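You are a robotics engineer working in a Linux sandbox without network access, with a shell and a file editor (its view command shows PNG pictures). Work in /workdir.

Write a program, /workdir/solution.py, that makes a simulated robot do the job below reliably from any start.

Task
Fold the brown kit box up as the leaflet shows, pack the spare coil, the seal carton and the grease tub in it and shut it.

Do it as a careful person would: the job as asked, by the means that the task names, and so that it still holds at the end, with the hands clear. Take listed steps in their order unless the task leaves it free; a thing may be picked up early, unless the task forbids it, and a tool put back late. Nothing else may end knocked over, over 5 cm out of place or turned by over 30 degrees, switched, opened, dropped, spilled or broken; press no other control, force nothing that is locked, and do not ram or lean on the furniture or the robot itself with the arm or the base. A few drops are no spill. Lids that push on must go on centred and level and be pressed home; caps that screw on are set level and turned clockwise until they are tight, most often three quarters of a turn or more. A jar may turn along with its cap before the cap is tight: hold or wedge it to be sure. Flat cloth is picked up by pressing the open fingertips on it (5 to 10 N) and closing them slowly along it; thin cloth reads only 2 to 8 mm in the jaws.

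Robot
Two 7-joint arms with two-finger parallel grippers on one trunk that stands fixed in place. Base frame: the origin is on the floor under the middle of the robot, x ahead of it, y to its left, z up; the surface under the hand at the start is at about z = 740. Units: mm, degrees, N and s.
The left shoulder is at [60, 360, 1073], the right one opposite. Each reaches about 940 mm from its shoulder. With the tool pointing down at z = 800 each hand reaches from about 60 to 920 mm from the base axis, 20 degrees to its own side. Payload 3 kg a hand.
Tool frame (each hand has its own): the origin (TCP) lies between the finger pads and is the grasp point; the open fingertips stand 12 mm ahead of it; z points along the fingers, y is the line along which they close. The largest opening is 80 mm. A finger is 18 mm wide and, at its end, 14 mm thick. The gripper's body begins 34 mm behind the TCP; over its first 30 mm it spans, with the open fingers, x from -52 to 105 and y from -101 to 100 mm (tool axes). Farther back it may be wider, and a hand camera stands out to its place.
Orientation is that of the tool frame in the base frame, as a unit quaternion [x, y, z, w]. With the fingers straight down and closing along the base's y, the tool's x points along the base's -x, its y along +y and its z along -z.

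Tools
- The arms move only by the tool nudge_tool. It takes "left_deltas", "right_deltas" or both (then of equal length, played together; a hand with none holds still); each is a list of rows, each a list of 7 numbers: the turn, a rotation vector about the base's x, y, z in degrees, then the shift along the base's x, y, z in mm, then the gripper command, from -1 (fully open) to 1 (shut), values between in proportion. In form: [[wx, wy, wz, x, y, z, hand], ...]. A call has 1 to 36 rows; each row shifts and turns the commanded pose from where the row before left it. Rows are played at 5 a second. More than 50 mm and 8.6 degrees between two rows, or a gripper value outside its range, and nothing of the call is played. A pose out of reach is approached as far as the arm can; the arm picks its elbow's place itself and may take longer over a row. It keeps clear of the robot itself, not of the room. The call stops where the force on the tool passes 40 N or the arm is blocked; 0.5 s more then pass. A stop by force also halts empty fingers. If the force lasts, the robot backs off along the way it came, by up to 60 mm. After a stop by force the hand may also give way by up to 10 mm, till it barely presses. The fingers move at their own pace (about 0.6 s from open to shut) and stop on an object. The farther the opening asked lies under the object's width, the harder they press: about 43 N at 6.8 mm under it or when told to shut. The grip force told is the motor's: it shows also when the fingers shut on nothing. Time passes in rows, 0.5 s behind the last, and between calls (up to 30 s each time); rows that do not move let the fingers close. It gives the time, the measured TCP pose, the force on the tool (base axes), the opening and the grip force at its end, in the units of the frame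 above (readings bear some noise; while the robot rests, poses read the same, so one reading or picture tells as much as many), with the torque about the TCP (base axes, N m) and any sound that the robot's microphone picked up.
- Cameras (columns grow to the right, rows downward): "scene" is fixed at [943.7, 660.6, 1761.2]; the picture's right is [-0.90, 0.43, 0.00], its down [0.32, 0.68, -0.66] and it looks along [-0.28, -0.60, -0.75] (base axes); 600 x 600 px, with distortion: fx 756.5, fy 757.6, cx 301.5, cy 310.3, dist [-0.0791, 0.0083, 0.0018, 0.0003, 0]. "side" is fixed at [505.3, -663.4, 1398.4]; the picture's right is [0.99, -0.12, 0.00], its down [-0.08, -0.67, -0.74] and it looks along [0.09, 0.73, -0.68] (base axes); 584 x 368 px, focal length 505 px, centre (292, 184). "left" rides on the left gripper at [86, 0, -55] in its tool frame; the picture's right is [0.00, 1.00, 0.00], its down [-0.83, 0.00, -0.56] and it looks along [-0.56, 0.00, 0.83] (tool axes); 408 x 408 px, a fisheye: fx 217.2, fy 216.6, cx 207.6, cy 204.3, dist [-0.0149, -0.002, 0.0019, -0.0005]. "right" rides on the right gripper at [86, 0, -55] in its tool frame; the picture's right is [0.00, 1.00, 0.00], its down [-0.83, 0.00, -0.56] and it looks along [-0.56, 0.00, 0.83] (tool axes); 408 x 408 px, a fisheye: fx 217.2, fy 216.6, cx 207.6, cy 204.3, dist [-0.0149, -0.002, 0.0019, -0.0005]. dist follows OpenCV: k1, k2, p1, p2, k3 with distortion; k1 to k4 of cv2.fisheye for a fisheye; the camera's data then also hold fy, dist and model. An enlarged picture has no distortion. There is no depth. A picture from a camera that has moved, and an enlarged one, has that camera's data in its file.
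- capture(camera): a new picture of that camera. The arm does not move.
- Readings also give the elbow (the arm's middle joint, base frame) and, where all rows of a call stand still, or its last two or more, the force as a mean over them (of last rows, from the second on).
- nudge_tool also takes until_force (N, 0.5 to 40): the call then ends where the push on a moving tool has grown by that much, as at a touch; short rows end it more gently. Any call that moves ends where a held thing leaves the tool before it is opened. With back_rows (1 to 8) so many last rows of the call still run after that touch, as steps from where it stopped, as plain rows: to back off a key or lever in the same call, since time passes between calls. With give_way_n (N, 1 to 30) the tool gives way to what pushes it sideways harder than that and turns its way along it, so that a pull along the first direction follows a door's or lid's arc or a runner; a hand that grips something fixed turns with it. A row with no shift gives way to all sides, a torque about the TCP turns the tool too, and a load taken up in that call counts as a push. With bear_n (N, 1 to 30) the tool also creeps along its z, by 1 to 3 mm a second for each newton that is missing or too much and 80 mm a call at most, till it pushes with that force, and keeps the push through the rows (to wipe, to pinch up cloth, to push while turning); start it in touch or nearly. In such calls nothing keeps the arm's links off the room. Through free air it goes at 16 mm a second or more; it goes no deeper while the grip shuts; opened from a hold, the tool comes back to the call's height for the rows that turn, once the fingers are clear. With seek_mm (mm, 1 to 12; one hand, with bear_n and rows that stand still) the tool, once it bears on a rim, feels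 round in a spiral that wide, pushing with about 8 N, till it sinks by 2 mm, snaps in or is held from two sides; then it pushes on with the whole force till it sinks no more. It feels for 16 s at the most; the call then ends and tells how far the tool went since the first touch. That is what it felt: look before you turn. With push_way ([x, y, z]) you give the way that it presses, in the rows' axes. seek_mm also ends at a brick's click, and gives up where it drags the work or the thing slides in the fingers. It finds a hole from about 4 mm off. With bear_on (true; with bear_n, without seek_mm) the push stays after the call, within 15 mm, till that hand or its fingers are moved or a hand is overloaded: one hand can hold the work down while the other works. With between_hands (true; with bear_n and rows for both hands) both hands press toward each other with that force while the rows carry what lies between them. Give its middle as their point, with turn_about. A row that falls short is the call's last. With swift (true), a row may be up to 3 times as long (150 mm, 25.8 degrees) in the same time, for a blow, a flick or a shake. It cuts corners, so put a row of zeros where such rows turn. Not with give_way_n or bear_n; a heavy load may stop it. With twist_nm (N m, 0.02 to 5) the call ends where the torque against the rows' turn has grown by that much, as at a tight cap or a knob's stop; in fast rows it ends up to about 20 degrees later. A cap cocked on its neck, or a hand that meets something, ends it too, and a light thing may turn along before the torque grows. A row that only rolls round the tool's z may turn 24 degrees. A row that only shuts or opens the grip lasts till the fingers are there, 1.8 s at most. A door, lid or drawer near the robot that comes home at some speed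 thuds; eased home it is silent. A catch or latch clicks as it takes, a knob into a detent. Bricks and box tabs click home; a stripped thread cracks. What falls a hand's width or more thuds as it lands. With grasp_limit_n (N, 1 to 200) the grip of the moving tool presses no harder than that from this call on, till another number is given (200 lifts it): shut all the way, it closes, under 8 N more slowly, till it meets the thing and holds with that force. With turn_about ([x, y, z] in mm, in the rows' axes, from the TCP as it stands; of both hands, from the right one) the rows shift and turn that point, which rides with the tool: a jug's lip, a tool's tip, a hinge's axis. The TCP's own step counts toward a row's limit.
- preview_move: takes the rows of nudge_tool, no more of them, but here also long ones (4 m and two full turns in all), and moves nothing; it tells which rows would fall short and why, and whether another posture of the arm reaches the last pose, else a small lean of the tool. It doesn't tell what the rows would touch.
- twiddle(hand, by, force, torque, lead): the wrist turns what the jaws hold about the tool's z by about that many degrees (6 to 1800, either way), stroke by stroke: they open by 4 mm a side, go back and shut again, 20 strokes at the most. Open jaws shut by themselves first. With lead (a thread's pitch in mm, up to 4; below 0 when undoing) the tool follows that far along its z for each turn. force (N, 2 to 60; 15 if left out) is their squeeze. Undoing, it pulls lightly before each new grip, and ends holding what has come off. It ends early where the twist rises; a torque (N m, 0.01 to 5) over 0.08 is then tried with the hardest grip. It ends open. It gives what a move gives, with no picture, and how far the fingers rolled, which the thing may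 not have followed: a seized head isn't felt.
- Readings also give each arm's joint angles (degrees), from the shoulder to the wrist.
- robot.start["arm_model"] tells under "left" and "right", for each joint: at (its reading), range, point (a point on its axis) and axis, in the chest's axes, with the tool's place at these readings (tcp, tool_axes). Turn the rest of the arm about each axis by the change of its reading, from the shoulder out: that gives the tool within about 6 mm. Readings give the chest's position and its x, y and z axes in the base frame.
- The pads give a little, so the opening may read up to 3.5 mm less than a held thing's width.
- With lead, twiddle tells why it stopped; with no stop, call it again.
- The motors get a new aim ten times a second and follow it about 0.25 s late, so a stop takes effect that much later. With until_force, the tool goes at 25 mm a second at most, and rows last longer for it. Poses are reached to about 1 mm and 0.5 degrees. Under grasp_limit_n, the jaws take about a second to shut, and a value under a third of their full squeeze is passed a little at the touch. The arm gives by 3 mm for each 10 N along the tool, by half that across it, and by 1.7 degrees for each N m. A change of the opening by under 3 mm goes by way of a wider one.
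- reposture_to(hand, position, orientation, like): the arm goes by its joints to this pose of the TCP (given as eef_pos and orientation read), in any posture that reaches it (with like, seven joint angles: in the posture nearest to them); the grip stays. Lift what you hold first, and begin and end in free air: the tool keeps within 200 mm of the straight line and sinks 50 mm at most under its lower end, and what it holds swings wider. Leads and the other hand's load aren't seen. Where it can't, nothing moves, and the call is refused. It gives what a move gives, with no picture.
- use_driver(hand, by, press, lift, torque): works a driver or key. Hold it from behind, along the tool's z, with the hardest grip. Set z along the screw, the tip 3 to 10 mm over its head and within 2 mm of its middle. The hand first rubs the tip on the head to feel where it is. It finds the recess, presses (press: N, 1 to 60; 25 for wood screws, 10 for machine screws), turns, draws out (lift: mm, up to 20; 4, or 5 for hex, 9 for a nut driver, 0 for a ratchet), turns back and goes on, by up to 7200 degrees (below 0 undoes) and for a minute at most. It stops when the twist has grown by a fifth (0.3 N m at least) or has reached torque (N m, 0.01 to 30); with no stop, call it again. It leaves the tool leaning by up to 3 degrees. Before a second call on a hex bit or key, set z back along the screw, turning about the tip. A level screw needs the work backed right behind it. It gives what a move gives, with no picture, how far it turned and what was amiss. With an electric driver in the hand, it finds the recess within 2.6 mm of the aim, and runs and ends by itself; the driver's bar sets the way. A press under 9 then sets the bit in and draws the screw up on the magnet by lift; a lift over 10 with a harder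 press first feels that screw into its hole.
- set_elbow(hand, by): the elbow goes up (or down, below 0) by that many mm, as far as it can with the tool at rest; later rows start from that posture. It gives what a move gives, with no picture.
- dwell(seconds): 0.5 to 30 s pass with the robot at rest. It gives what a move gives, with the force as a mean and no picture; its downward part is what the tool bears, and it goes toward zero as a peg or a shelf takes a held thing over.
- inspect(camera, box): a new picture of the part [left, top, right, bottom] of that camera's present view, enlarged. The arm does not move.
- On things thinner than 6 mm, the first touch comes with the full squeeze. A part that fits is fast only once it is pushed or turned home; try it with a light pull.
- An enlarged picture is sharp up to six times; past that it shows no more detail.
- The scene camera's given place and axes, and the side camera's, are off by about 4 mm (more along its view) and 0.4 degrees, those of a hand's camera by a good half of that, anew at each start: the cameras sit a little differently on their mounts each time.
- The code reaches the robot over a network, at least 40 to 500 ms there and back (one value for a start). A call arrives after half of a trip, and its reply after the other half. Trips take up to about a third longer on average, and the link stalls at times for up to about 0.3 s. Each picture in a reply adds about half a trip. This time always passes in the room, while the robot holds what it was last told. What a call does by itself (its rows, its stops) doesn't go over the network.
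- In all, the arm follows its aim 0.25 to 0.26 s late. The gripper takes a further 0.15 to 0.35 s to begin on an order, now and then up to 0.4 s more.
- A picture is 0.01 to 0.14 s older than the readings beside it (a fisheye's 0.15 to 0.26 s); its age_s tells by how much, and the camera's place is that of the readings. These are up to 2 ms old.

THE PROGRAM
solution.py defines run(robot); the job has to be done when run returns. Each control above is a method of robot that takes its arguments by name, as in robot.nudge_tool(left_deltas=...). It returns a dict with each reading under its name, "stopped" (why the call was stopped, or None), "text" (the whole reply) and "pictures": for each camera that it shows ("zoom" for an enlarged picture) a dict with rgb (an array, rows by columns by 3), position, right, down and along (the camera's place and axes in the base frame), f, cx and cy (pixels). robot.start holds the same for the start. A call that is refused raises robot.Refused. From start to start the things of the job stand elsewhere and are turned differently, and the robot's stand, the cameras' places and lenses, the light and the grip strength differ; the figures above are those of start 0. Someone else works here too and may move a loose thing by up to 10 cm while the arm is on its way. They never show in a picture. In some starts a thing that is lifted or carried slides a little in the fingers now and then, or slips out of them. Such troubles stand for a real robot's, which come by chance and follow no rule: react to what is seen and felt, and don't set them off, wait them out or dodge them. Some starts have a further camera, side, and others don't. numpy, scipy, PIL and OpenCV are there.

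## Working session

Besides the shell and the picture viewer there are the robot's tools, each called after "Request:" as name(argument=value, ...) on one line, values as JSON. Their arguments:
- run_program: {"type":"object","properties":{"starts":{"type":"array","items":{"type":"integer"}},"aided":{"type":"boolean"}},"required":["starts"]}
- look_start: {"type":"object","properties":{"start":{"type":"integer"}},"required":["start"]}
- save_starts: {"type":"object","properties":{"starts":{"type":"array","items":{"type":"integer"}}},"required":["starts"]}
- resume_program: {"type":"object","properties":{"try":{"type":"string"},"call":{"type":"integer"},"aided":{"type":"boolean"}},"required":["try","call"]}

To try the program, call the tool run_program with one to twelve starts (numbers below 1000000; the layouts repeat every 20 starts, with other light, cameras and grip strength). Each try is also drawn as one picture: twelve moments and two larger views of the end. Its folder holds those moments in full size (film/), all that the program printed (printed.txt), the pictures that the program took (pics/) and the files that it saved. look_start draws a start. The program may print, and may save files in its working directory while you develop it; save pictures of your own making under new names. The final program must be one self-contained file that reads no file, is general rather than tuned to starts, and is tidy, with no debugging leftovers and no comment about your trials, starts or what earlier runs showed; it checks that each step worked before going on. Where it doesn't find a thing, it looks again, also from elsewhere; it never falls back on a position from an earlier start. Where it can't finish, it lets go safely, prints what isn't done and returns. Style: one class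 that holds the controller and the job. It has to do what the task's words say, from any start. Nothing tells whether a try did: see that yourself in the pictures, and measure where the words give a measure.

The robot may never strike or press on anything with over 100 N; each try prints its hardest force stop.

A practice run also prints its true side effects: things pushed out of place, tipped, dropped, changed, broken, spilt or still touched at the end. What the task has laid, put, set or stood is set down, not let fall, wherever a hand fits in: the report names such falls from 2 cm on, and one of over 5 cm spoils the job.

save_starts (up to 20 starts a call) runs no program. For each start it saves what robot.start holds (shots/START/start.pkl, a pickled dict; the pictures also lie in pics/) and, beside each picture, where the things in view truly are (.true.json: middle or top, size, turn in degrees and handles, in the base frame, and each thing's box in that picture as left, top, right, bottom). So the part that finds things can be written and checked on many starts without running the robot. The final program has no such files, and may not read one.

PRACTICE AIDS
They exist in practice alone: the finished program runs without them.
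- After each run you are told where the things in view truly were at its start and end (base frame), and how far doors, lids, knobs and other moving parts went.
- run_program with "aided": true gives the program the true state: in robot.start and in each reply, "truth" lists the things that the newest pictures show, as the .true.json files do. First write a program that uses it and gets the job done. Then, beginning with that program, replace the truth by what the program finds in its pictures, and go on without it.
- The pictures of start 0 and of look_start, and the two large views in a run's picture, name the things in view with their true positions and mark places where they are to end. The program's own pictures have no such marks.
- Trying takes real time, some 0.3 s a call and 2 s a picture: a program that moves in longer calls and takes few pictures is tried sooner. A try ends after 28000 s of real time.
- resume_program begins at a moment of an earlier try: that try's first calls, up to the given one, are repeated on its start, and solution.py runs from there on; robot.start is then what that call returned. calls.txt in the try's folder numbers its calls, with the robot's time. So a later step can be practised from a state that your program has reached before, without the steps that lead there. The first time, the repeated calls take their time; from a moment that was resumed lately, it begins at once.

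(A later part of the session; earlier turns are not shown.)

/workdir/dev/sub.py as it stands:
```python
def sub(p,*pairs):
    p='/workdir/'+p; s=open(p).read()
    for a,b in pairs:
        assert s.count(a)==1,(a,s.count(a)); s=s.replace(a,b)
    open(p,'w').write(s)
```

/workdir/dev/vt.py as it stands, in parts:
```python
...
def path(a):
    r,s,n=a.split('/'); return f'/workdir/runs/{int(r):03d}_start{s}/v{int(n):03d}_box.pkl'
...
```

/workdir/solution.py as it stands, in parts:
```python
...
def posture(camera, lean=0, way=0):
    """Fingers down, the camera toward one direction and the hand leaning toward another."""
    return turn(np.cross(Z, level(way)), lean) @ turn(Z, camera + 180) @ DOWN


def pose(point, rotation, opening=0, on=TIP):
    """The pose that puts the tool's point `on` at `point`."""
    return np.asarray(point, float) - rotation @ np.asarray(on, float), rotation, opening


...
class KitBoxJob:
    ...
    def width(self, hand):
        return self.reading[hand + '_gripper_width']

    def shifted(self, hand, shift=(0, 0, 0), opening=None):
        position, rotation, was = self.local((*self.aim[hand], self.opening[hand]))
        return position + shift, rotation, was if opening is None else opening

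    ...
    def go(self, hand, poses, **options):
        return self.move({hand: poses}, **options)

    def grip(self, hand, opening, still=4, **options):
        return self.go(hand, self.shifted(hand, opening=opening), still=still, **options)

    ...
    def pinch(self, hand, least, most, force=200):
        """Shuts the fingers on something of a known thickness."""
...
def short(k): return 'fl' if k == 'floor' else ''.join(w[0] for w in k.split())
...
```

```bash
cd /workdir && wc -l src/*.py && cat src/d_job.py
```

```text
   90 src/a_head.py
  103 src/a_model.py
  257 src/b_motion.py
  285 src/c_vision.py
  631 src/d_job.py
 1366 total
    # ---------------------------------------------------------------- the job, step by step

    def workplace(self, stage):
        """Where the box's floor is to lie: near the table's edge, but clear of the trunk."""
        from_edge, from_robot = {'folding': (140, 430), 'rearing': (-25, 385), 'reared': (20, 335),
                                 'packing': (95, 430)}[stage]
        return np.array([max(from_robot, self.limits['near'] + from_edge), min(0, self.limits['left'] - 260)])

    def lies_at(self, place, slack=1):
        return (abs(np.r_[self.origin[:2] - place, self.yaw]) < slack * np.array((10, 18, 5))).all()

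    def drag_blank(self):
        """One stroke of both hands that slides the blank to its workplace and turns it there."""
        start, goal = self.origin, np.r_[self.workplace('folding'), TABLE_Z]
        twist = np.clip(1.3 * self.turn_left(), -50, 50)
        height = dict.fromkeys(HANDS, 12)

        def on_blank(hand, part, turned):
            way = 90 * SIDE[hand] + turned * twist
            spot = start + part * (goal - start) + 95 * level(way) + height[hand] * Z
            return self.local(standing(spot, posture(way, 10, way), 12))

        self.travel({hand: on_blank(hand, -.05, -.5) for hand in HANDS})
        self.move({hand: self.shifted(hand, -8 * Z) for hand in HANDS}, step=2, still=2)
        self.bear(HANDS, 5.5)
        for hand in HANDS:
            height[hand] += self.shifted(hand)[0][2] - on_blank(hand, 0, 0)[0][2]
        self.move({hand: on_blank(hand, 1.06, -.5) for hand in HANDS}, step=5)
        self.move({hand: [on_blank(hand, 1.06, turned) for turned in np.linspace(-.4, .5, 10)] for hand in HANDS},
                  step=2.7)
        self.move({hand: [self.shifted(hand, k * Z) for k in (2, 4, 8, 30)] for hand in HANDS})
        self.set_frame(goal, self.yaw + .75 * twist)

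    def lift_edge(self, hand, hinge, way, length, angle, rotation, hold, force):
        """Presses a finger against the edge of a flat panel and takes the edge up by friction."""
        out = level(way)
        face = foremost(rotation, -out)

        def beside(gap, height):
            return pose(hinge + (length + gap) * out + height * Z, rotation, 0, face)

        def edge(at):
            return (length * cos(at) + HALF * sin(at)) * out + length * sin(at) * Z

        self.travel({hand: beside(6, 14)})
        self.go(hand, beside(4, 5), step=2, still=1)
        self.skim(hand)
        hold()
        self.creep(hand, -out, force, 12)
        marks = [0, *range(6, angle - 1, 8), angle]
        for start, end in zip(marks, marks[1:]):
            ease = out * np.clip((self.force(hand) @ out - force) * .12, -.6, .6)
            self.go(hand, [self.shifted(hand, edge(at) - edge(start) + ease)
                           for at in np.linspace(start, end, 4)[1:]], step=5, still=2)
            force *= .9
        self.go(hand, self.shifted(hand, (length * (1 - cos(angle)) + 9) * out), step=5)

    def overfold(self, hand, hinge, way, length, angle, rotation):
        """Pushes a raised panel upright and far beyond, as it springs back by some two fifths."""
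        out = level(way)
        face = foremost(rotation, -out)

        def at(reach, height):
            return pose(hinge + reach * out + height * Z, rotation, 0, face)

        def behind(fold):
            return at((length - 9) * cos(fold) + HALF * sin(fold),
                      HALF + (length - 9) * sin(fold) - HALF * cos(fold))

        self.travel({hand: at(length + 10, 8)})
        self.go(hand, [at(HALF + length * cos(fold), max(4, length * sin(fold) - 9))
                       for fold in range(25, 91, 5)], step=4)
        self.go(hand, [behind(fold) for fold in np.linspace(95, angle, 14)], step=4, still=2)
        self.wait(5)
        self.go(hand, [behind(fold) for fold in np.linspace(angle - 5, 70, 9)] + [at(28, length - 7)], step=8)

    def next_push(self, panel, goal, first):
        """The angle to push a panel to: farther than last time if it has sprung back short of its goal."""
        if panel in self.pushes and self.fold[panel] > .6 * goal:
            self.pushes[panel] += 1.5 * (goal - self.fold[panel])
        return min(self.pushes.setdefault(panel, first), 172)

    def crease(self, hand, panel, hinge, way, length, goal, lifter, pusher, hold, force=14):
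        """Folds a short panel up so that it rests near the goal angle."""
        hinge = np.r_[hinge, 0]
        if self.fold[panel] < 12:
            self.expect(panel, 22)
            self.lift_edge(hand, hinge, way, length, 50, lifter, hold, force)
        else:
            hold()
        self.look(hand)
        if self.fold[panel] < 12:
            return
        push = self.next_push(panel, goal, goal / .59 + 5)
        self.expect(panel, goal)
        self.overfold(hand, hinge, way, length, push, pusher)

    def fold_side(self, hand):
        side = SIDE[hand]
        self.crease(hand, hand + ' side', (0, 81.5 * side), 90 * side, 43.5, 91,
                    posture(180), posture(90 * side, 8, 90 * side),
                    lambda: self.hold_down(OTHER[hand], (0, -45 * side), posture(-90 * side, 10, -90 * side), 50))
        for end in ENDS:
            self.expect(f'{hand} {end} ear', -30 * (self.fold[hand + ' side'] > 60))

    def fold_ear(self, hand, end):
        """Swings an ear in across the floor. The finger rises as it goes, to keep the ear off the floor."""
        side, sign = SIDE[hand], ENDS[end]
        panel, rotation = f'{hand} {end} ear', posture(90 - 90 * sign)

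        def behind(fold):
            along = sign * cos(fold) * U - side * sin(fold) * V
            normal = sign * sin(fold) * U + side * cos(fold) * V
            hinge = np.array([66 * sign, 82.7 * side, np.interp(fold, (45, 105, 135), (22, 36, 32))])
            corner = np.array(foremost(rotation, -normal))
            return pose(hinge + 32 * along + HALF * normal, rotation, 0, corner)

        if end == 'front':
            self.hold_down(OTHER[hand], (155 + 15 * side, -35 * side), posture(0, 15, -45 * side), 50, 20)
        else:
            self.hold_down(OTHER[hand], (-115, 0), posture(180), 78, 20)
        self.look(hand)
        self.travel({hand: behind(-70)})
        push = self.next_push(panel, 85, EAR_PUSH[end])
        self.expect(panel, 40)
        self.go(hand, [behind(fold) for fold in range(-60, 71, 10)], step=7)
        if self.go(hand, [behind(fold) for fold in np.linspace(75, push, 16)], step=4, until_force=8):
            self.wait(3)
            self.expect(panel, 85)
            self.go(hand, [behind(fold) for fold in range(140, 60, -10)], step=7)
        else:
            self.go(hand, behind(40), step=7)

    def square_sides(self):
        """Presses both sides upright, which brings the ears down for the front wall to roll over."""
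        def beside(gap):
            rotations = {hand: posture(90 * SIDE[hand], 8, 90 * SIDE[hand]) for hand in HANDS}
            return {hand: pose((0, SIDE[hand] * (81.5 + HALF + gap), 30), rotation, 0,
                               foremost(rotation, -SIDE[hand] * V)) for hand, rotation in rotations.items()}

        self.travel(beside(20))
        self.move(beside(4), step=4)
        self.move(beside(-2), step=1, still=5)
        self.move(beside(15), step=4)

    def front_height(self):
        """How high the far edge of the front wall's inner half stands."""
        bends = np.cumsum([self.fold[panel] for panel in FRONT])
        return sin(bends) @ (43.5, 6.1, 44.4)

    def raise_front(self):
        """Breaks the crease of the front wall, so that the wall's far edge stays off the table."""
        hinge, length, rotation = np.array([-69, -52, 0]), 94, posture(-90, 10, -90)
        face = foremost(rotation, U)

        def hold():
            self.hold_down('left', (15, 42), posture(90, 10, 90), 50)

        def at(reach, height):
            return pose(hinge - reach * U + height * Z, rotation, 0, face)

        flat = self.front_height() < 8
        for panel in FRONT:
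            self.expect(panel, 10 * (panel != 'inner wall'))
        if flat:
            self.lift_edge('right', hinge, 180, length, 38, rotation, hold, 7)
        else:
            hold()
        self.travel({'right': at(length + 8, 10)}, 40)
        self.go('right', at(length + 4, 5.5), step=1.5, still=1)
        self.skim('right')
        self.creep('right', U, 5, 14, .25)
        self.go('right', [at(length * cos(fold) - 1, max(1.5, length * sin(fold) - 16))
                          for fold in range(15, 61, 5)], step=3, still=2)
        self.go('right', self.shifted('right', -55 * U), step=6)

    def roll_front(self):
        """Stands the front wall up and rolls its inner half over the ears, between the open fingers."""
        def outside(fold, gap=0):
            opening = np.interp(fold, (55, 70), (0, 34))
            rotation = posture(90, np.interp(fold, (20, 50), (0, 15)), 180)
            reach = np.interp(fold, (30, 65), (68, 75.4)) + 94 * cos(fold) + gap
            return pose((-reach, 42, max(5, 94 * sin(fold) - 18)), rotation, opening,
                        foremost(rotation, U, 13 + opening / 2))

        def rolling(fold):
            lean = min(15, (150 - fold) / 3)
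            rotation, outer = posture(90, lean, 180), 13 * (fold < 90 - lean)
            crease = -69 * U + 44.9 * Z + 6.1 * steep(90 - min(fold, 80))
            point = crease + (25 - fold / 25 + outer) * steep(90 - fold) + HALF * steep(180 - fold)
            return pose(point + 42 * V, rotation, 34, foremost(rotation, U, 17 + outer))

        self.travel({'left': outside(15, 12)})
        self.go('left', [outside(fold) for fold in range(15, 76, 5)], step=3)
        self.go('left', [rolling(fold) for fold in range(0, 151, 10)], step=3, still=2)

    def reroll_front(self):
        """Rolls a front wall that is creased already. The hand leans, so that its outer finger
        holds the wall upright while the inner one comes down on the wall's inner half."""
        def shut(u, z):
            return pose((u, 42, z), posture(90, 15, 180), 0, foremost(posture(90, 15, 180), U))

        def astride(u, z, lean=35):
            rotation = posture(90, lean, 180)
            return pose((u, 42, z), rotation, 44, foremost(rotation, -U, 22))

        self.travel({'left': shut(-172, 10)}, 130)
        self.go('left', [shut(-140, 10), shut(-112, 18), shut(-95, 29), shut(-72, 34)], step=3, still=10)
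        self.go('left', [shut(-125, 40), astride(-165, 32)], step=8, swing=3, still=3)
        self.go('left', [astride(-100, 30), astride(-71, 37)], step=3)
        self.go('left', [astride(-71, 23 + .4 * lean, lean) for lean in range(30, 9, -5)], step=3, still=2)

    def squeeze_front(self):
        """Squeezes the rolled wall shut; afresh, and lower down, if its tabs stick on the floor."""
        for height in (10, 5, 5, 5):
            self.go('left', pose((-64, 42, height), posture(90), 34), step=1, still=2)
            self.grip('left', 20)
            self.grip('left', 0, 15)
            if self.width('left') < 10.5:
                break
        self.pinch('left', 6, 10.5)
        if height < 10:
            self.grip('left', 18)
            self.go('left', self.shifted('left', (10 - height) * Z), step=1, still=2)
            self.pinch('left', 6, 10.5)

    def lock_front(self):
        """Rolls the front wall over the ears, squeezes it shut and presses its tabs into the floor."""
        roll = self.reroll_front if sum(self.fold[panel] for panel in FRONT) > 55 else self.roll_front
        self.clicks = 0
        self.square_sides()
        self.hold_down('right', (160, -20), posture(0, 15, 0), 78)
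        self.look('left')
        for panel in (*FRONT, 'left front ear', 'right front ear'):
            self.expect(panel, 90)
        roll()
        self.go('left', pose((-64, 42, 18), posture(90), 34), step=2, still=2)
        try:
            self.rise('right')
            self.park('right')
            self.squeeze_front()
        except InterruptedError:
            self.grip('left', 80)       # else the wall springs open against the fingers and hangs on them
            raise
        self.press_front()

    def press_front(self):
        """Pushes the rolled wall down, first in the left hand and then at its other end, till both tabs click."""
        if self.where('left')[2] > 100:
            self.seize_front_wall()
        self.grip('left', 0, 3, grasp_limit_n=20)
        for _ in range(9):
            missing = 36 - self.force('left')[2]
            if missing < 3 or self.clicks > 1:
                break
            self.go('left', self.shifted('left', -min(2.5, .25 * missing) * Z), step=.5, still=2)
        self.go('left', self.shifted('left', 2 * Z), step=.5, still=2, grasp_limit_n=9)
        rotation = posture(-90, 12, -90)
        self.travel({'right': standing(np.array([-65, -120, 70]), rotation)})
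        self.go('right', standing(np.array([-65, -58, 54]), rotation), step=8)
        self.creep('right', -Z, 30, 20, .3)
        self.go('right', [self.shifted('right', shift) for shift in (4 * Z, 16 * Z, 24 * Z - 60 * V)], step=10)
        self.park('right')

    def wall_grip(self, opening, tilt, height=13):
        """The left hand astride the front wall of a tray that is reared by `tilt`."""
        return reared(pose((-66, 42, height), posture(90), opening), tilt)

    def seize_front_wall(self):
        tilt = self.fold['floor']
        self.park('right')
        self.travel({'left': self.wall_grip(44, tilt, 80)}, 190)
        self.go('left', self.wall_grip(44, tilt), step=8, still=1)
        self.pinch('left', 6, 11.5)
        self.unsure |= {'floor', 'back wall'}
        return tilt

    def slide_tray(self, stage, tilt):
        """Takes the tray that the left hand holds to a workplace, and sets it straight."""
        self.set_frame(self.workplace(stage), 0)
        self.go('left', self.wall_grip(0, tilt), step=6, swing=2, still=2)

    def fold_back_wall(self):
        """Tips the tray upright over the back wall. It then rests half reared, with the lid flat."""
        first = self.seize_front_wall()
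        self.slide_tray('rearing', first)
        self.fold.update({'floor': 38, 'back wall': 0})
        self.go('left', [self.wall_grip(0, tilt) for tilt in np.linspace(first, 86, 25)[1:]], still=2)
        self.wait(6)
        self.go('left', [self.wall_grip(0, tilt) for tilt in range(84, 43, -4)], still=2)
        self.slide_tray('reared', 43)
        self.grip('left', 40)
        self.go('left', self.wall_grip(40, 43, 75), step=10)
        self.rise('left', 210)

    def fold_wing(self, hand):
        side = SIDE[hand]
        self.crease(hand, hand + ' wing', (198, 77.5 * side), 90 * side, 34.5, WING,
                    posture(0), posture(90 * side, 10, 90 * side),
                    lambda: self.hold_down(OTHER[hand], (200, -54 * side), posture(-90 * side, 18, -90 * side), 40))
< truncated lines 308-343 >
...) for camera, span in grips for spare in (28, 14)], key=gap)
        return gap(best), *best

    def draw_clear(self, hand, thing):
        """Presses on a thing that stands too close to others for a grip, and draws it away from them."""
        points = self.surroundings(thing)
        points = points[points[:, 2] > 8, :2]
        x, y = -np.linalg.norm(points, axis=1) ** -4 @ points
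        way, start = np.degrees(np.arctan2(y, x)), self.things[thing]
        end = np.clip(start + 50 * level(way)[:2], np.add((self.limits['near'], self.limits['right']), 30),
                      (np.inf, self.limits['left'] - 15))
        self.travel({hand: self.local(standing(np.r_[start, TABLE_Z + 55],
                                               posture(180 + wrap(way, 180), 12, way)))}, 150)
        self.touch_down(hand)
        self.creep(hand, -Z, 5, 8, .3)
        self.go(hand, self.shifted(hand, np.r_[end - start, 0] @ self.axes), step=4, still=2)
        self.rise(hand, 130)
        self.things[thing] = end

    def pick_up(self, hand, thing):
        """Grips a thing and lifts it a little; tells its span there, and how high it is held."""
        self.park(OTHER[hand])
        middle, yaw = self.locate(hand, thing)
        gap, camera, span, opening, tips = self.roomiest_grip(thing, yaw)
        if gap < 1.5:
            self.draw_clear(hand, thing)
            middle, yaw = self.locate(hand, thing)
            _, camera, span, opening, tips = self.roomiest_grip(thing, yaw)

        def over(height, opening):
            return self.local(pose((*middle, TABLE_Z + height), posture(camera), opening))

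        if not self.sight(hand, thing, over(62, 80)) or np.linalg.norm(self.things[thing] - middle) > 14:
            raise InterruptedError('the ' + thing + ' has moved')
        self.go(hand, over(40, opening), step=8, still=2)
        if not self.go(hand, over(tips, opening), step=5, until_force=8):
            raise InterruptedError('a finger lands on the ' + thing)
        self.pinch(hand, 20, span + 10, 20)
        self.carrier = hand
        self.rise(hand, 48 + tips)
        return span, tips

    def carry(self, hand, thing, route, height=0):
        for goal in route:
            self.travel({hand: goal}, max(height, goal[0][2]), still=2)
            self.things[thing] = self.measured(hand)[0][:2]
            if self.width(hand) < 20:
                self.carrier = None
                raise InterruptedError('the ' + thing + ' has slipped out')

    def set_down(self, hand, thing, route, tips):
        """Stands a thing at the end of a route, or back where it was if it meets something there."""
        home = self.shifted(hand)
        self.carry(hand, thing, route)
        if self.touch_down(hand) > tips + 12:
            self.carry(hand, thing, [*route[-2::-1], home], route[-1][0][2] + 8)
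            self.touch_down(hand)
        self.let_go(hand)
        self.rise(hand, 110)

    def hand_for(self, thing):
        return 'left' if self.things[thing][1] > self.workplace('folding')[1] else 'right'

    def turn_left(self):
        """How far the blank has still to turn. If it lies the wrong way round, its lid goes by the right."""
        return wrap(-self.yaw - 40) + 40

    def room(self, spots):
        """How far these spots are from where the blank will sweep and the hands will work."""
        place = self.workplace('folding')
        start, end = self.origin[:2], place
        sweep = ([(start + k * (end - start), self.yaw) for k in np.linspace(0, 1, 12)]
                 + [(end, self.yaw + k * self.turn_left()) for k in np.linspace(0, 1, 30)])
        gaps = [abs(spots[:, 1] - place[1]) - 150]
        for middle, yaw in sweep:
            u, v = turn(Z, -yaw)[:2, :2] @ (spots - middle).T
            gaps.append(np.min([np.hypot(np.maximum(abs(u - mid) - length, 0), np.maximum(abs(v) - width, 0))
                                for mid, length, width in ((56, 219, 80), (50, 172, 125))], axis=0))
        return np.min(gaps, axis=0)

    def in_the_way(self, thing):
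        return self.room(self.things[thing][None])[0] < (38 if self.fold['left side'] > 60 else 45)

    def move_aside(self, thing):
        hand, limits = self.hand_for(thing), self.limits
        spots = np.mgrid[limits['near'] + 40:limits['near'] + 400:10,
                         limits['right'] + 35:limits['left'] - 35:5].reshape(2, -1).T
        cost = np.linalg.norm(spots - self.things[thing], axis=1) + 20 * np.maximum(62 - self.room(spots), 0)
        for other in SIZE.keys() - {thing}:
            cost += 20 * np.maximum(110 - np.linalg.norm(spots - self.things[other], axis=1), 0)
        cost += 20 * np.maximum(SIDE[hand] * (self.workplace('folding')[1] - spots[:, 1]), 0)
        cost += 20 * np.maximum(abs(spots[:, 0] - 500) - 200, 0)
        spot = spots[cost.argmin()]
        _, tips = self.pick_up(hand, thing)
        self.set_down(hand, thing, [self.local(pose((*spot, TABLE_Z + 36 + tips), posture(-90 * SIDE[hand])))], tips)

    def in_box(self, thing):
        return (self.axes.T @ (np.r_[self.things[thing], 0] - self.origin))[:2]

    def is_packed(self, thing):
        return self.is_locked() and (abs(self.in_box(thing)) < (58, 72)).all()

    def free_place(self, thing):
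        """The spot nearest to a thing's place where it and the fingers clear the walls and the other things."""
        spots = np.mgrid[-44:48:2, -50:52:2].reshape(2, -1).T
        needs = np.add(FOOTPRINT[thing], (0, 17))
        gaps = [np.min((62, 80) - abs(spots - (2, 0)) - needs, axis=1)]
        gaps += [np.max(abs(spots - self.in_box(other)) - needs - FOOTPRINT[other], axis=1)
                 for other in SIZE if self.is_packed(other)]
        return spots[np.argmin(np.linalg.norm(spots - PLACE[thing], axis=1) - 10 * np.min(gaps, axis=0).clip(max=4))]

    def pack(self, thing):
        """Carries a thing low to the side of the box, and only just over the wall into it."""
        hand = self.hand_for(thing)
        u, v = self.free_place(thing)
        span, tips = self.pick_up(hand, thing)
        beside = self.where(hand)[1]
        if thing == CARTON and span < SIZE[thing][0]:
            route = [(u, beside, 36)]
        else:
            route = [(u, beside, 36), (u, 135 * np.sign(beside), 36), (u, v, 52)]
        self.set_down(hand, thing, [pose(point + tips * Z, posture(180)) for point in route], tips)

    def swing_lid(self):
        """The right hand swings the lid over till the flap is near the front wall; the left steadies the tray."""
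        slant, creased = posture(180, 35, 180), self.fold['lid'] > 20
        start = self.lid_angle() - 3

        def on_lid(angle):
            if creased:     # pushed near its crease, it takes the back wall along
                wall, reach, lean = np.interp(angle, (start, 150), (self.fold['back wall'], 90)), 35, 45
            else:
                wall, reach = min(angle - self.fold['lid'], 90), np.interp(angle, (75, 120, 155), (108, 90, 38))
                lean = np.interp(angle, (35, 60, 80, 130), (7, 15, 15, 40))
            rotation, normal = posture(0, lean), steep(angle - 90)
            root = 69 * U + HALF * (Z + normal) + 43.5 * steep(wall)
            point = reach * steep(angle) if angle >= 75 or creased else 129 * steep(angle) + 14 * rotation[:, 2]
            return pose(root + point, rotation, 50, foremost(rotation, -normal, 0))

        def astride(height, opening):
            return pose((-28, 81.5, 25) + height * steep(125), slant, opening)

        def ahead(u, z):
            return pose((u, 0, z), slant, 50, foremost(slant, U, 0))

        position, rotation, opening = on_lid(start)
        self.travel({'left': astride(50, 30), 'right': (position + 16 * U, rotation, opening)},
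                    max(165, self.box_height() + 35))
        self.go('left', astride(0, 30), step=6, still=1)
        self.pinch('left', 1, 5)
        self.unsure |= {'back wall', 'lid', 'flap'}
        self.go('right', [on_lid(angle) for angle in np.linspace(start, 120, 30)], step=8, still=2)
        self.grip('left', 22)
        self.go('left', [astride(45, 22), ahead(-100, 75), ahead(-90, 40)], step=12)
        self.go('left', ahead(-71, 38), step=2)
        self.go('right', [on_lid(angle) for angle in range(123, 158, 2)], step=4, still=2)
        self.go('left', [ahead(-100, 42), ahead(-100, 112)], step=8)

    def shut_lid(self):
        """The left hand, a finger on the flap and one on the lid, tucks the flap in; the right backs the wall."""
        slant, backing = posture(90, 22, 180), posture(0, 40)

        def behind(u, z):
            return pose((u, 0, z), backing, 50, foremost(backing, -U, 0))

        def on_flap(lid, flap, gap=0):
            point = (69 * U + 44.9 * Z + 128 * steep(lid) + 16 * steep(lid + flap)
                     + (HALF + gap) * steep(lid + flap - 90))
            return pose(point, slant, 30, (0, -15 - 13 * (lid + flap < 202), 12))

        flap, self.pressed = self.fold['flap'], False
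        self.swing_lid()
        self.travel({'left': on_flap(155, flap, 14)}, 135)
        self.go('left', on_flap(155, flap, -1), step=2, still=1)
        self.go('right', [self.shifted('right', 14 * steep(65)), behind(88, 70), behind(80, 38)], step=8)
        self.go('right', behind(70.4, 38), step=2, still=1)
        self.go('left', [on_flap(156, at) for at in np.linspace(flap, 85, 6)], step=1.2)
        for lid, flap in ((158, 105), (161, 112), (165, 112), (168, 106)):
            self.go('left', on_flap(lid, flap), step=1.2, still=1)
        self.go('right', [behind(85, 40), behind(110, 120)], step=8)
        self.go('left', self.shifted('left', (-21, 0, -5)), step=1.5, still=1)
        self.grip('left', 44)
        self.press_lid()

    def press_lid(self):
        """Presses a lid whose flap is tucked in all the way down, and gives it time to show that it stays."""
        def on_lid(angle):
            return pose(69 * U + 46.3 * Z + 112 * steep(angle), posture(90, 22, 180), 44, (0, 22, 12))

        if self.where('left')[2] > 100:
            self.travel({'left': on_lid(158)}, 135)
        self.unsure |= {'back wall', 'lid'}
        for angle in (172, 175, 177, 179, 181):
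            self.go('left', on_lid(angle), step=1, still=2)
            if self.force('left')[2] > 15:
                break
        self.wait(3)
        self.fold.update({'back wall': 88, 'lid': 92, 'flap': 88})
        self.go('left', self.shifted('left', 45 * steep(112)), step=2)
        self.wait(5)
        self.pressed = True

    def box_height(self):
        return folded(self.shape())[:, 0, 2].max() - TABLE_Z

    def lid_angle(self):
        """How far the lid has swung up from the table; it is shut at 180."""
        return self.fold['back wall'] + self.fold['lid']

    def is_flat(self):
        return max(self.fold.values()) < 12

    def is_locked(self):
        return self.fold['front wall'] > 80 and self.fold['wall top'] + self.fold['inner wall'] > 150

    def to_do(self):
        """The steps that the last look shows as not yet done, in their order: name, tries allowed, action."""
        fold = self.fold
        loose = [thing for thing in SIZE if not self.is_packed(thing)]
        for thing in filter(self.in_the_way, loose):
            if self.tries[name := f'move the {thing} aside'] < 5:
                yield name, 5, partial(self.move_aside, thing)
        if not self.is_locked():
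            if self.is_flat() and not any(self.mount[hand].any() for hand in HANDS):
                if not self.lies_at(self.workplace('folding')):
                    yield 'lay the blank straight', 14, self.drag_blank
                yield 'check the cameras', 3, self.calibrate
            for hand in HANDS[::-1]:
                if fold[hand + ' side'] < (88 if max(fold[f'{hand} {end} ear'] for end in ENDS) < 20 else 60):
                    yield f'fold the {hand} side', 8, partial(self.fold_side, hand)
            for hand in HANDS:
                for end in ENDS:
                    if fold[f'{hand} {end} ear'] < EAR_LEAST[end]:
                        yield f'fold the {hand} {end} ear', 6, partial(self.fold_ear, hand, end)
            if self.front_height() < 18 and fold['front wall'] < 20:
                yield 'raise the front wall', 8, self.raise_front
            yield 'lock the front wall', 6, self.lock_front
        if self.clicks < 2 and self.tries[name := 'press the front wall home'] < 2:
            yield name, 2, self.press_front
        if len(loose) == len(SIZE) and (min(fold['left wing'], fold['right wing']) < 80 or fold['flap'] < FLAP - 14):
            if fold['floor'] < 22:
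                yield 'fold the back wall', 9, self.fold_back_wall
            for hand in HANDS:
                if fold[hand + ' wing'] < 86:
                    yield f'fold the {hand} wing', 8, partial(self.fold_wing, hand)
            yield 'fold the flap', 8, self.fold_flap
        if self.lid_angle() < 162:
            if fold['floor'] > 6 or not self.lies_at(self.workplace('packing'), 1.5):
                yield 'set the tray down', 6, self.lower_tray
            for thing in loose:
                yield f'pack the {thing}', 8, partial(self.pack, thing)
            yield 'shut the lid', 5, self.shut_lid
        if self.lid_angle() < 174 or not self.pressed:
            yield 'press the lid home', 3, self.press_lid

    def attempt(self, action):
        """Does a step, frees the hands whether it went through or not, and looks at what has come of it."""
        try:
            action()
            for hand in self.by_load():
                self.release(hand, 110)
        except InterruptedError:
            self.recover()
        for _ in range(3):
            try:
                self.look()
                break
            except InterruptedError:
                self.recover()
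        else:
            raise RuntimeError('the hands cannot get to where they see the box')
        for hand in HANDS:
            if self.elbow_aside(hand) > 35:
                self.reset_arm(hand)

    def run(self):
        name = 'find the box and its contents'
        try:
            self.survey()
            while step := next(self.to_do(), None):
                name, allowed, action = step
                if self.tries[name] == allowed:
                    raise RuntimeError(f'{allowed} tries have failed')
                self.attempt(action)
                self.tries[name] += 1
        except (RuntimeError, InterruptedError, self.robot.Refused) as trouble:
            self.recover()
            print(f'The job is not done. Could not {name}, nor do what follows it: {trouble}.')
        else:
            print('The box is folded, packed and shut.')
            if self.clicks < 2:
                print('The tabs of its front wall were not both heard to click home.')


def run(robot):
    KitBoxJob(robot).run()
```

```bash
cd /workdir && cat dev/build.sh && cat src/a_head.py src/b_motion.py
```

```text
#!/bin/bash
# usage: build.sh [dev files...] ; final program when none are given
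cd /workdir; cat src/*.py > solution.py
[ $# -gt 0 ] && cat dev/trace.py "$@" >> solution.py
python3 -m py_compile solution.py
"""Folds the kit box as its leaflet shows, packs the coil, the carton and the tub, and shuts it.

Hand poses are (position, rotation, opening) in the box frame: its origin lies on the table under
the middle of the box's floor, u points to the lid, v to the left and z up. Units: mm, degrees, N.
"""
from collections import Counter
from contextlib import suppress
from functools import partial

import cv2
import numpy as np
from scipy.spatial.transform import Rotation

TABLE_Z = 740.0
HANDS = ('left', 'right')
SIDE = {'left': 1, 'right': -1}
OTHER = {'left': 'right', 'right': 'left'}
U, V, Z = np.eye(3)
DOWN = np.diag([-1.0, 1.0, -1.0])
TIP = (0, 0, 12)            # middle of the fingertips, in the tool frame
HALF = 1.4                  # half the thickness of the card
CARD_WARMTH = .22           # by how much log(red / blue) of the card exceeds that of the table
SHADE_WARMTH = .09          # by how much it grows in shade, as log(green) falls by one
WING, FLAP = 94, 60         # the angles at which wings and flap are to rest before the lid is shut
GRID = np.mgrid[60:1100:4., -600:560:4.].transpose(1, 2, 0)
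COIL, CARTON, TUB = 'spare coil', 'seal carton', 'grease tub'
SIZE = {COIL: (44, 36, 28), CARTON: (60, 40, 26), TUB: (44, 44, 27)}
PLACE = {COIL: (32, 36), CARTON: (-24, 0), TUB: (32, -32)}
FOOTPRINT = {COIL: (26, 18), CARTON: (20, 30), TUB: (22, 22)}     # half extents along u and v when packed
ENDS = {'back': 1, 'front': -1}
EAR_PUSH = {'back': 156, 'front': 150}      # how far an ear is pushed at first
EAR_LEAST = {'back': 80, 'front': 72}       # an ear that rests short of this jams the wall behind it
FRONT = ('front wall', 'wall top', 'inner wall')
HINGED = ('floor', 'back wall', 'lid', 'flap')      # these still swing once the tray is locked


def cos(angle):
    return np.cos(np.radians(angle))


def sin(angle):
    return np.sin(np.radians(angle))


def wrap(angle, period=360):
    return (angle + period / 2) % period - period / 2


def turn(axis, angle):
    return Rotation.from_rotvec(np.radians(angle) * np.asarray(axis, float)).as_matrix()


def level(angle):
    """Unit vector in the table's plane."""
    return cos(angle) * U + sin(angle) * V


def steep(angle):
    """Unit vector that rises by this angle from u."""
    return cos(angle) * U + sin(angle) * Z


def posture(camera, lean=0, way=0):
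    """Fingers down, the camera toward one direction and the hand leaning toward another."""
    return turn(np.cross(Z, level(way)), lean) @ turn(Z, camera + 180) @ DOWN


def pose(point, rotation, opening=0, on=TIP):
    """The pose that puts the tool's point `on` at `point`."""
    return np.asarray(point, float) - rotation @ np.asarray(on, float), rotation, opening


def foremost(rotation, way, width=13):
    """The point of the fingertips that lies farthest along a direction."""
    x, y, _ = np.clip(6 * rotation.T @ way, -1, 1)
    return 9 * x, width * y, 12


def standing(point, rotation, opening=0):
    """The pose whose lowest fingertip corner is at the height of `point`."""
    rise = 9 * abs(rotation[2, 0]) + (opening / 2 + 13) * abs(rotation[2, 1])
    return pose(point + rise * Z, rotation, opening)


def reared(hand_pose, angle):
    """A pose carried along with the tray as it tips up about the crease of the back wall."""
    position, rotation, opening = hand_pose
    hinge, tip = 69 * U + HALF * Z, turn(V, angle)
    return hinge + tip @ (position - hinge), tip @ rotation, opening


class KitBoxJob:
    """The controller and the job. A blocked move raises InterruptedError; giving up, RuntimeError."""

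    def __init__(self, robot):
        self.robot = robot
        self.reading = robot.start
        self.clicks = 0
        self.aim = {}
        self.opening = {hand: 80 for hand in HANDS}
        self.things = {}
        self.set_frame((500, 0), 0)
        self.fold = dict.fromkeys(PANELS, 0.0)
        self.unsure = set()
        self.pushes = {}
        self.mount = {hand: np.zeros(6) for hand in HANDS}
        self.table_colour = {}
        self.limits = {}
        self.carrier = None
        self.pressed = False
        self.tries = Counter()
        for hand in HANDS:
            self.take_aim(hand)

    # ---------------------------------------------------------------- moving the hands

    def set_frame(self, middle, yaw):
        """Notes where the box lies, and with it the things that are packed."""
        packed = {thing: self.in_box(thing) for thing in self.things if self.is_packed(thing)}
        self.origin = np.array([middle[0], middle[1], TABLE_Z])
        self.yaw = wrap(yaw)
        self.axes = turn(Z, yaw)
        self.things.update({thing: self.origin[:2] + self.axes[:2, :2] @ spot for thing, spot in packed.items()})

    def local(self, hand_pose):
        """A pose in the base frame, told in the box frame."""
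        position, rotation, opening = hand_pose
        return self.axes.T @ (position - self.origin), self.axes.T @ rotation, opening

    def measured(self, hand):
        return (np.array(self.reading[hand + '_eef_pos']),
                Rotation.from_quat(self.reading[hand + '_orientation']).as_matrix())

    def where(self, hand, on=TIP):
        position, rotation, _ = self.local((*self.measured(hand), 0))
        return position + rotation @ np.asarray(on, float)

    def force(self, hand):
        return self.axes.T @ self.reading[hand + '_force']

    def width(self, hand):
        return self.reading[hand + '_gripper_width']

    def shifted(self, hand, shift=(0, 0, 0), opening=None):
        position, rotation, was = self.local((*self.aim[hand], self.opening[hand]))
        return position + shift, rotation, was if opening is None else opening

    def take_aim(self, hand, trust=1.0):
        """Draws the remembered aim toward the measured pose, allowing for the arm's give."""
        position, rotation = self.measured(hand)
        load = rotation.T @ self.reading[hand + '_force']
        loaded = np.linalg.norm(load) > 2.5
        if trust == 1:
            self.aim[hand] = position - loaded * rotation @ (load * [.15, .15, .3]), rotation
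        elif not loaded:
            old_position, old_rotation = self.aim[hand]
            twist = Rotation.from_matrix(rotation @ old_rotation.T).as_rotvec()
            self.aim[hand] = (old_position + trust * (position - old_position),
                              Rotation.from_rotvec(trust * twist).as_matrix() @ old_rotation)

    def move(self, goals, step=40, swing=8, still=0, **options):
        """Leads each hand through its poses. False tells that a touch ended the move early."""
        goals = {hand: goal if isinstance(goal, list) else [goal] for hand, goal in goals.items()}
        rows = {hand: [] for hand in goals}
        aim = dict(self.aim)
        for k in range(max(map(len, goals.values()))):
            legs, count = {}, 1
            for hand, poses in goals.items():
                position, rotation, self.opening[hand] = poses[min(k, len(poses) - 1)]
                position, rotation = self.origin + self.axes @ position, self.axes @ rotation
                twist = np.degrees(Rotation.from_matrix(rotation @ aim[hand][1].T).as_rotvec())
                shift = position - aim[hand][0]
                legs[hand], aim[hand] = np.r_[twist, shift], (position, rotation)
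                count = max(count, int(np.ceil(max(np.linalg.norm(twist) / swing,
                                                   np.linalg.norm(shift) / step))))
            for hand, leg in legs.items():
                rows[hand] += [[*(leg / count).tolist(), float(1 - self.opening[hand] / 40)]] * count
        for own in rows.values():
            own += [[0] * 6 + own[-1][6:]] * still
        for first in range(0, len(own), 36):
            self.reading = self.robot.nudge_tool(
                **{hand + '_deltas': rows[hand][first:first + 36] for hand in goals}, **options)
            text, stop = self.reading['text'], self.reading['stopped'] or ''
            self.clicks += sum(line.count('click') for line in text.splitlines() if 'heard' in line)
            if stop or 'out of reach' in text:
                for hand in goals:
                    self.take_aim(hand)
                if 'as was asked' in stop or 'held thing' in stop:
                    return False
                raise InterruptedError(stop or 'out of reach')
        for hand in goals:
            self.aim[hand] = aim[hand]
            lengths = [length for length in np.linalg.norm(np.array(rows[hand])[:, 3:6], axis=1) if length]
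            slack = 7 + .35 * np.linalg.norm(self.force(hand)) + .15 * sum(lengths[-1:])
            if np.linalg.norm(aim[hand][0] - self.measured(hand)[0]) > slack:
                self.take_aim(hand)
                raise InterruptedError('a hand falls short')
            if lengths:
                self.take_aim(hand, .6 if len(lengths) > 1 and max(lengths[-3:]) < 2.6 else .2)
        return True

    def go(self, hand, poses, **options):
        return self.move({hand: poses}, **options)

    def grip(self, hand, opening, still=4, **options):
        return self.go(hand, self.shifted(hand, opening=opening), still=still, **options)

    def wait(self, seconds):
        self.reading = self.robot.dwell(seconds=seconds)

    def wrist(self, hand, rotation):
        """Splits a rotation into a lean and a yaw that lies within the wrist's range."""
        rotation = self.axes @ rotation
        axis = np.cross(Z, -rotation[:, 2])
        size = np.linalg.norm(axis)
        lean = axis / (size + 1e-12) * np.arctan2(size, -rotation[2, 2])
        x, y, _ = Rotation.from_rotvec(-lean).apply(rotation[:, 0])
        middle = -57 * SIDE[hand]
        return lean, middle + wrap(np.degrees(np.arctan2(y, x)) + 180 - middle)

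    def route(self, hand, goal, height):
        """Poses that lead up to a height and across, to above the goal."""
        start = self.shifted(hand)
        (lean0, yaw0), (lean1, yaw1) = self.wrist(hand, start[1]), self.wrist(hand, goal[1])
        first, last = (np.r_[end[0][:2], max(height, end[0][2])] for end in (start, goal))
        poses = [(first, *start[1:])] if start[0][2] < height - 1 else []
        count = 1 + int(max(abs(yaw1 - yaw0) / 7.5, np.linalg.norm(last - first) / 42,
                            np.degrees(np.linalg.norm(lean1 - lean0)) / 3))
        for k in np.linspace(0, 1, count + 1)[1:]:
            lean = Rotation.from_rotvec(lean0 + k * (lean1 - lean0)).as_matrix()
            rotation = self.axes.T @ lean @ turn(Z, yaw0 + k * (yaw1 - yaw0)) @ DOWN
            poses.append((first + k * (last - first), rotation, goal[2]))
        return poses

    def travel(self, goals, height=110, **options):
        """Goes across at a height, and down to the goal only when the fingers are at their opening."""
        self.move({hand: self.route(hand, goal, height) for hand, goal in goals.items()},
                  step=45, swing=8.5, **options)
        for hand, (_, _, opening) in goals.items():
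            if hand != self.carrier and abs(self.width(hand) - opening) > 3:
                self.grip(hand, opening, 6, grasp_limit_n=200)
        if any(position[2] < height for position, _, _ in goals.values()):
            self.move(goals, step=25, **options)

    def rise(self, hand, height=100):
        """Lifts a hand straight up, gently at first."""
        rest = max(18, height - self.shifted(hand)[0][2])
        self.go(hand, [self.shifted(hand, k * Z) for k in (2, 4, 7, 11, 18, rest)])

    def park(self, *hands):
        self.travel({hand: self.local(pose((450, 330 * SIDE[hand], TABLE_Z + 210),
                                           posture(90 * SIDE[hand]), 80)) for hand in hands}, 190)

    def creep(self, hand, way, force, most, gain=.16):
        """Pushes in small steps till the force is there; tells whether it came."""
        self.grip(hand, None, 1)
        while most > 0:
            felt = -self.force(hand) @ way
            if felt > .88 * force:
                return True
            step = np.clip((force - felt) * gain, .3, 2)
            self.go(hand, self.shifted(hand, step * way), step=.55, still=2)
            most -= step
        return False

    def skim(self, hand):
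        """Brings the fingertips to just above the table, without touching it."""
        for _ in range(6):
            gap = self.where(hand)[2] - 9 * abs(self.measured(hand)[1][2, 0])
            if .8 < gap < 1.5:
                return
            self.go(hand, self.shifted(hand, .85 * (1.15 - gap) * Z), step=.8, still=2)

    def bear(self, hands, force):
        """Lowers hands that stand just above the card till each presses on it with this force."""
        for _ in range(9):
            missing = {hand: force - self.force(hand)[2] for hand in hands}
            if max(map(abs, missing.values())) < 2:
                break
            self.move({hand: self.shifted(hand, -np.clip(.33 * missing[hand], -2, 4) * Z) for hand in hands},
                      step=1.5, still=2)
        if any(self.force(hand)[2] < force / 2 or self.where(hand)[2] > 12 for hand in hands):
            raise InterruptedError('a hand does not rest on the card')

    def hold_down(self, hand, spot, rotation, opening, force=22):
        """Sets the fingertips on the card and leaves them pressing there."""
        self.travel({hand: standing(np.r_[spot, 12], rotation, opening)}, 100)
        self.go(hand, standing(np.r_[spot, 4], rotation, opening), step=2, still=2)
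        self.bear([hand], force)

    def pinch(self, hand, least, most, force=200):
        """Shuts the fingers on something of a known thickness."""
        self.grip(hand, 0, 5, grasp_limit_n=force)
        for _ in range(10):
            if self.width(hand) < most:
                break
            self.grip(hand, 0, 10)
        if not least < self.width(hand) < most:
            raise InterruptedError('the fingers do not hold what they should')

    def touch_down(self, hand):
        """Lowers a hand till it, or the thing in it, meets something; tells the height of its fingertips."""
        self.go(hand, self.shifted(hand, (-2 - self.where(hand)[2]) * Z), step=3, until_force=3)
        return self.where(hand)[2]

    def let_go(self, hand):
        self.grip(hand, min(80, self.width(hand) + 10))
        self.carrier = None

    def release(self, hand, height):
        """Lets go and lifts the hand if it is low."""
        if hand == self.carrier:
            self.touch_down(hand)
            self.let_go(hand)
        if self.opening[hand] == 0 and self.width(hand) > 1.5:
            self.grip(hand, min(80, self.width(hand) + 20))
            self.go(hand, self.shifted(hand, -50 * self.shifted(hand)[1][:, 2]), step=8)
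        if self.shifted(hand)[0][2] < height - 3:
            self.rise(hand, height)

    def by_load(self):
        return sorted(HANDS, key=lambda hand: self.force(hand)[2])

    def elbow_aside(self, hand):
        """How far the elbow has strayed from the upright plane through shoulder and wrist."""
        shoulder = np.add(self.robot.start['chest position'], self.robot.start['arm_model'][hand]['point'][0])
        position, rotation = self.measured(hand)
        normal = np.cross(position - 200 * rotation[:, 2] - shoulder, Z)
        return abs((self.reading[hand + '_elbow'] - shoulder) @ normal) / np.linalg.norm(normal)

    def reset_arm(self, hand):
        with suppress(self.robot.Refused):
            self.reading = self.robot.reposture_to(
                hand=hand, position=[480, 280 * SIDE[hand], TABLE_Z + 260], orientation=[0, 1, 0, 0],
                like=self.robot.start[hand + '_joint angles'])
        self.take_aim(hand)

    def recover(self):
        """After a blocked move: frees the hands and brings the arms back to their first posture."""
        for height in (110, 110, 200, 200):
            for hand in self.by_load():
                with suppress(InterruptedError):
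                    self.release(hand, height)
        for hand in HANDS:
            if self.where(hand)[2] > 90:
                self.reset_arm(hand)
```

```bash
cd /workdir && python3 - <<'E'
import sys
sys.path.insert(0,'dev')
from sub import sub
sub('src/d_job.py',
('''        """Squeezes the rolled wall shut; afresh, and lower down, if its tabs stick on the floor."""
        for height in (10, 5, 5, 5):
            self.go('left', pose((-64, 42, height), posture(90), 34), step=1, still=2)
            self.grip('left', 20)
            self.grip('left', 0, 15)
            if self.width('left') < 10.5:
                break
        self.pinch('left', 6, 10.5)
        if height < 10:
            self.grip('left', 18)
            self.go('left', self.shifted('left', (10 - height) * Z), step=1, still=2)
            self.pinch('left', 6, 10.5)
''','''        """Squeezes the rolled wall shut, and afresh if the jaws stop short."""
        for _ in range(3):
            self.go('left', pose((-64, 42, 10), posture(90), 34), step=1, still=2)
            self.grip('left', 20)
            self.grip('left', 0, 15, grasp_limit_n=200)
            if self.width('left') < 10.5:
                break
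        self.pinch('left', 6, 10.5)
'''))
E
dev/build.sh; awk 'length>120' solution.py; wc solution.py; diff <(cat dev/final_062.py) solution.py; sed -n 300,345p src/d_job.py
```

```text
 1362  8170 69067 solution.py
927a928,960
>         self.travel({'left': outside(15, 12)})
>         self.go('left', [outside(fold) for fold in range(15, 76, 5)], step=3)
>         self.go('left', [rolling(fold) for fold in range(0, 151, 10)], step=3, still=2)
> 
>     def reroll_front(self):
>         """Rolls a front wall that is creased already. The hand leans, so that its outer finger
>         holds the wall upright while the inner one comes down on the wall's inner half."""
>         def shut(u, z):
>             return pose((u, 42, z), posture(90, 15, 180), 0, foremost(posture(90, 15, 180), U))
> 
>         def astride(u, z, lean=35):
>             rotation = posture(90, lean, 180)
>             return pose((u, 42, z), rotation, 44, foremost(rotation, -U, 22))
> 
>         self.travel({'left': shut(-172, 10)}, 130)
>         self.go('left', [shut(-140, 10), shut(-112, 18), shut(-95, 29), shut(-72, 34)], step=3, still=10)
>         self.go('left', [shut(-125, 40), astride(-165, 32)], step=8, swing=3, still=3)
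>         self.go('left', [astride(-100, 30), astride(-71, 37)], step=3)
>         self.go('left', [astride(-71, 23 + .4 * lean, lean) for lean in range(30, 9, -5)], step=3, still=2)
> 
>     def squeeze_front(self):
>         """Squeezes the rolled wall shut, and afresh if the jaws stop short."""
>         for _ in range(3):
>             self.go('left', pose((-64, 42, 10), posture(90), 34), step=1, still=2)
>             self.grip('left', 20)
>             self.grip('left', 0, 15, grasp_limit_n=200)
>             if self.width('left') < 10.5:
>                 break
>         self.pinch('left', 6, 10.5)
> 
>     def lock_front(self):
>         """Rolls the front wall over the ears, squeezes it shut and presses its tabs into the floor."""
>         roll = self.reroll_front if sum(self.fold[panel] for panel in FRONT) > 55 else self.roll_front
932d964
<         self.travel({'left': outside(15, 12)})
935,936c967
<         self.go('left', [outside(fold) for fold in range(15, 76, 5)], step=3)
<         self.go('left', [rolling(fold) for fold in range(0, 151, 10)], step=3, still=2)
---
>         roll()
938,942c969,975
<         self.rise('right')
<         self.park('right')
<         self.go('left', pose((-64, 42, 10), posture(90), 34), step=1, still=2)
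<         self.grip('left', 20)
<         self.pinch('left', 6, 10.5)
---
>         try:
>             self.rise('right')
>             self.park('right')
>             self.squeeze_front()
>         except InterruptedError:
>             self.grip('left', 80)       # else the wall springs open against the fingers and hangs on them
>             raise
963,972d995
<     def unroll_front(self):
<         """Lays a front wall that has sprung back half rolled out flat, so that it can be rolled afresh."""
<         start, *stroke = [pose((u, 0, z), posture(180)) for u, z in ((-35, 48), (-100, 45), (-140, 4.5))]
<         self.hold_down('right', (160, -20), posture(0, 15, 0), 78)
<         self.travel({'left': start}, 130)
<         for panel in FRONT:
<             self.expect(panel, 15)
<         self.go('left', stroke, step=4)
<         self.wait(5)
< 
1278,1280c1301
<             if 30 < fold['front wall'] < 80:
<                 yield 'lay the front wall out again', 4, self.unroll_front
<             if self.front_height() < 18:
---
>             if self.front_height() < 18 and fold['front wall'] < 20:
1282c1303
<             yield 'lock the front wall', 4, self.roll_front
---
>             yield 'lock the front wall', 6, self.lock_front
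                    lambda: self.hold_down('left', (190, 45), posture(90, 18, 90), 30, 28), 17)

    def lower_tray(self):
        """Sets the tray back on its floor, wholly on the table."""
        tilt = self.seize_front_wall()
        self.slide_tray('packing', tilt)
        self.fold.update({'floor': 0, 'back wall': self.fold['back wall'] + tilt})
        self.go('left', [self.wall_grip(0, at) for at in np.linspace(tilt, 0, 14)[1:]], still=2)
        self.grip('left', 34)

    def surroundings(self, thing):
        """Points of the box, of the other things and of what may stand beyond the line, from a thing's foot."""
        foot = np.r_[self.things[thing], TABLE_Z]
        others = [np.r_[self.things[other], TABLE_Z + 27] + 28 * level(way)
                  for other in SIZE.keys() - {thing} for way in range(0, 360, 30)]
        beyond = [(foot[0] + x, self.limits['left'] + 50, TABLE_Z + 60) for x in range(-120, 121, 10)]
        return np.r_[folded(self.shape())[:, 0], others, beyond] - foot

    def roomiest_grip(self, thing, yaw):
        """The gap around the best grip, and its camera direction, span, opening and tip height."""
        length, breadth, _ = SIZE[thing]
        grips = {CARTON: [(yaw + 90, length), (yaw, breadth)], COIL: [(yaw, breadth), (yaw + 90, length)],
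                 TUB: [(camera, breadth) for camera in (180, 90, 135, 225)]}[thing]
        points = self.surroundings(thing)

        def gap(grip):
            across, along, height = abs(points @ turn(Z, grip[0])).T
            fingers = np.maximum(along - grip[2] / 2 - 14, across - 10)[height > grip[3]]
            body = np.maximum(along - 101, across - 52)[height > grip[3] + 44]
            return min(3, *fingers, *body)

        best = max([(180 + wrap(camera, 180), span, min(80, span + spare), tips)
                    for tips in (8, 17) for camera, span in grips for spare in (28, 14)], key=gap)
        return gap(best), *best

    def draw_clear(self, hand, thing):
        """Presses on a thing that stands too close to others for a grip, and draws it away from them."""
        points = self.surroundings(thing)
        points = points[points[:, 2] > 8, :2]
        x, y = -np.linalg.norm(points, axis=1) ** -4 @ points
        way, start = np.degrees(np.arctan2(y, x)), self.things[thing]
        end = np.clip(start + 50 * level(way)[:2], np.add((self.limits['near'], self.limits['right']), 30),
                      (np.inf, self.limits['left'] - 15))
        self.travel({hand: self.local(standing(np.r_[start, TABLE_Z + 55],
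                                               posture(180 + wrap(way, 180), 12, way)))}, 150)
        self.touch_down(hand)
```

```bash
cd /workdir && cp solution.py dev/final_066.py && rm -rf dev/src_066 && cp -r src dev/src_066 && md5sum solution.py && grep -n "truth\|open(\|savez\|imwrite" solution.py
```

```text
2bf054dd138d2be88dcfff3e7dca58ac  solution.py
```

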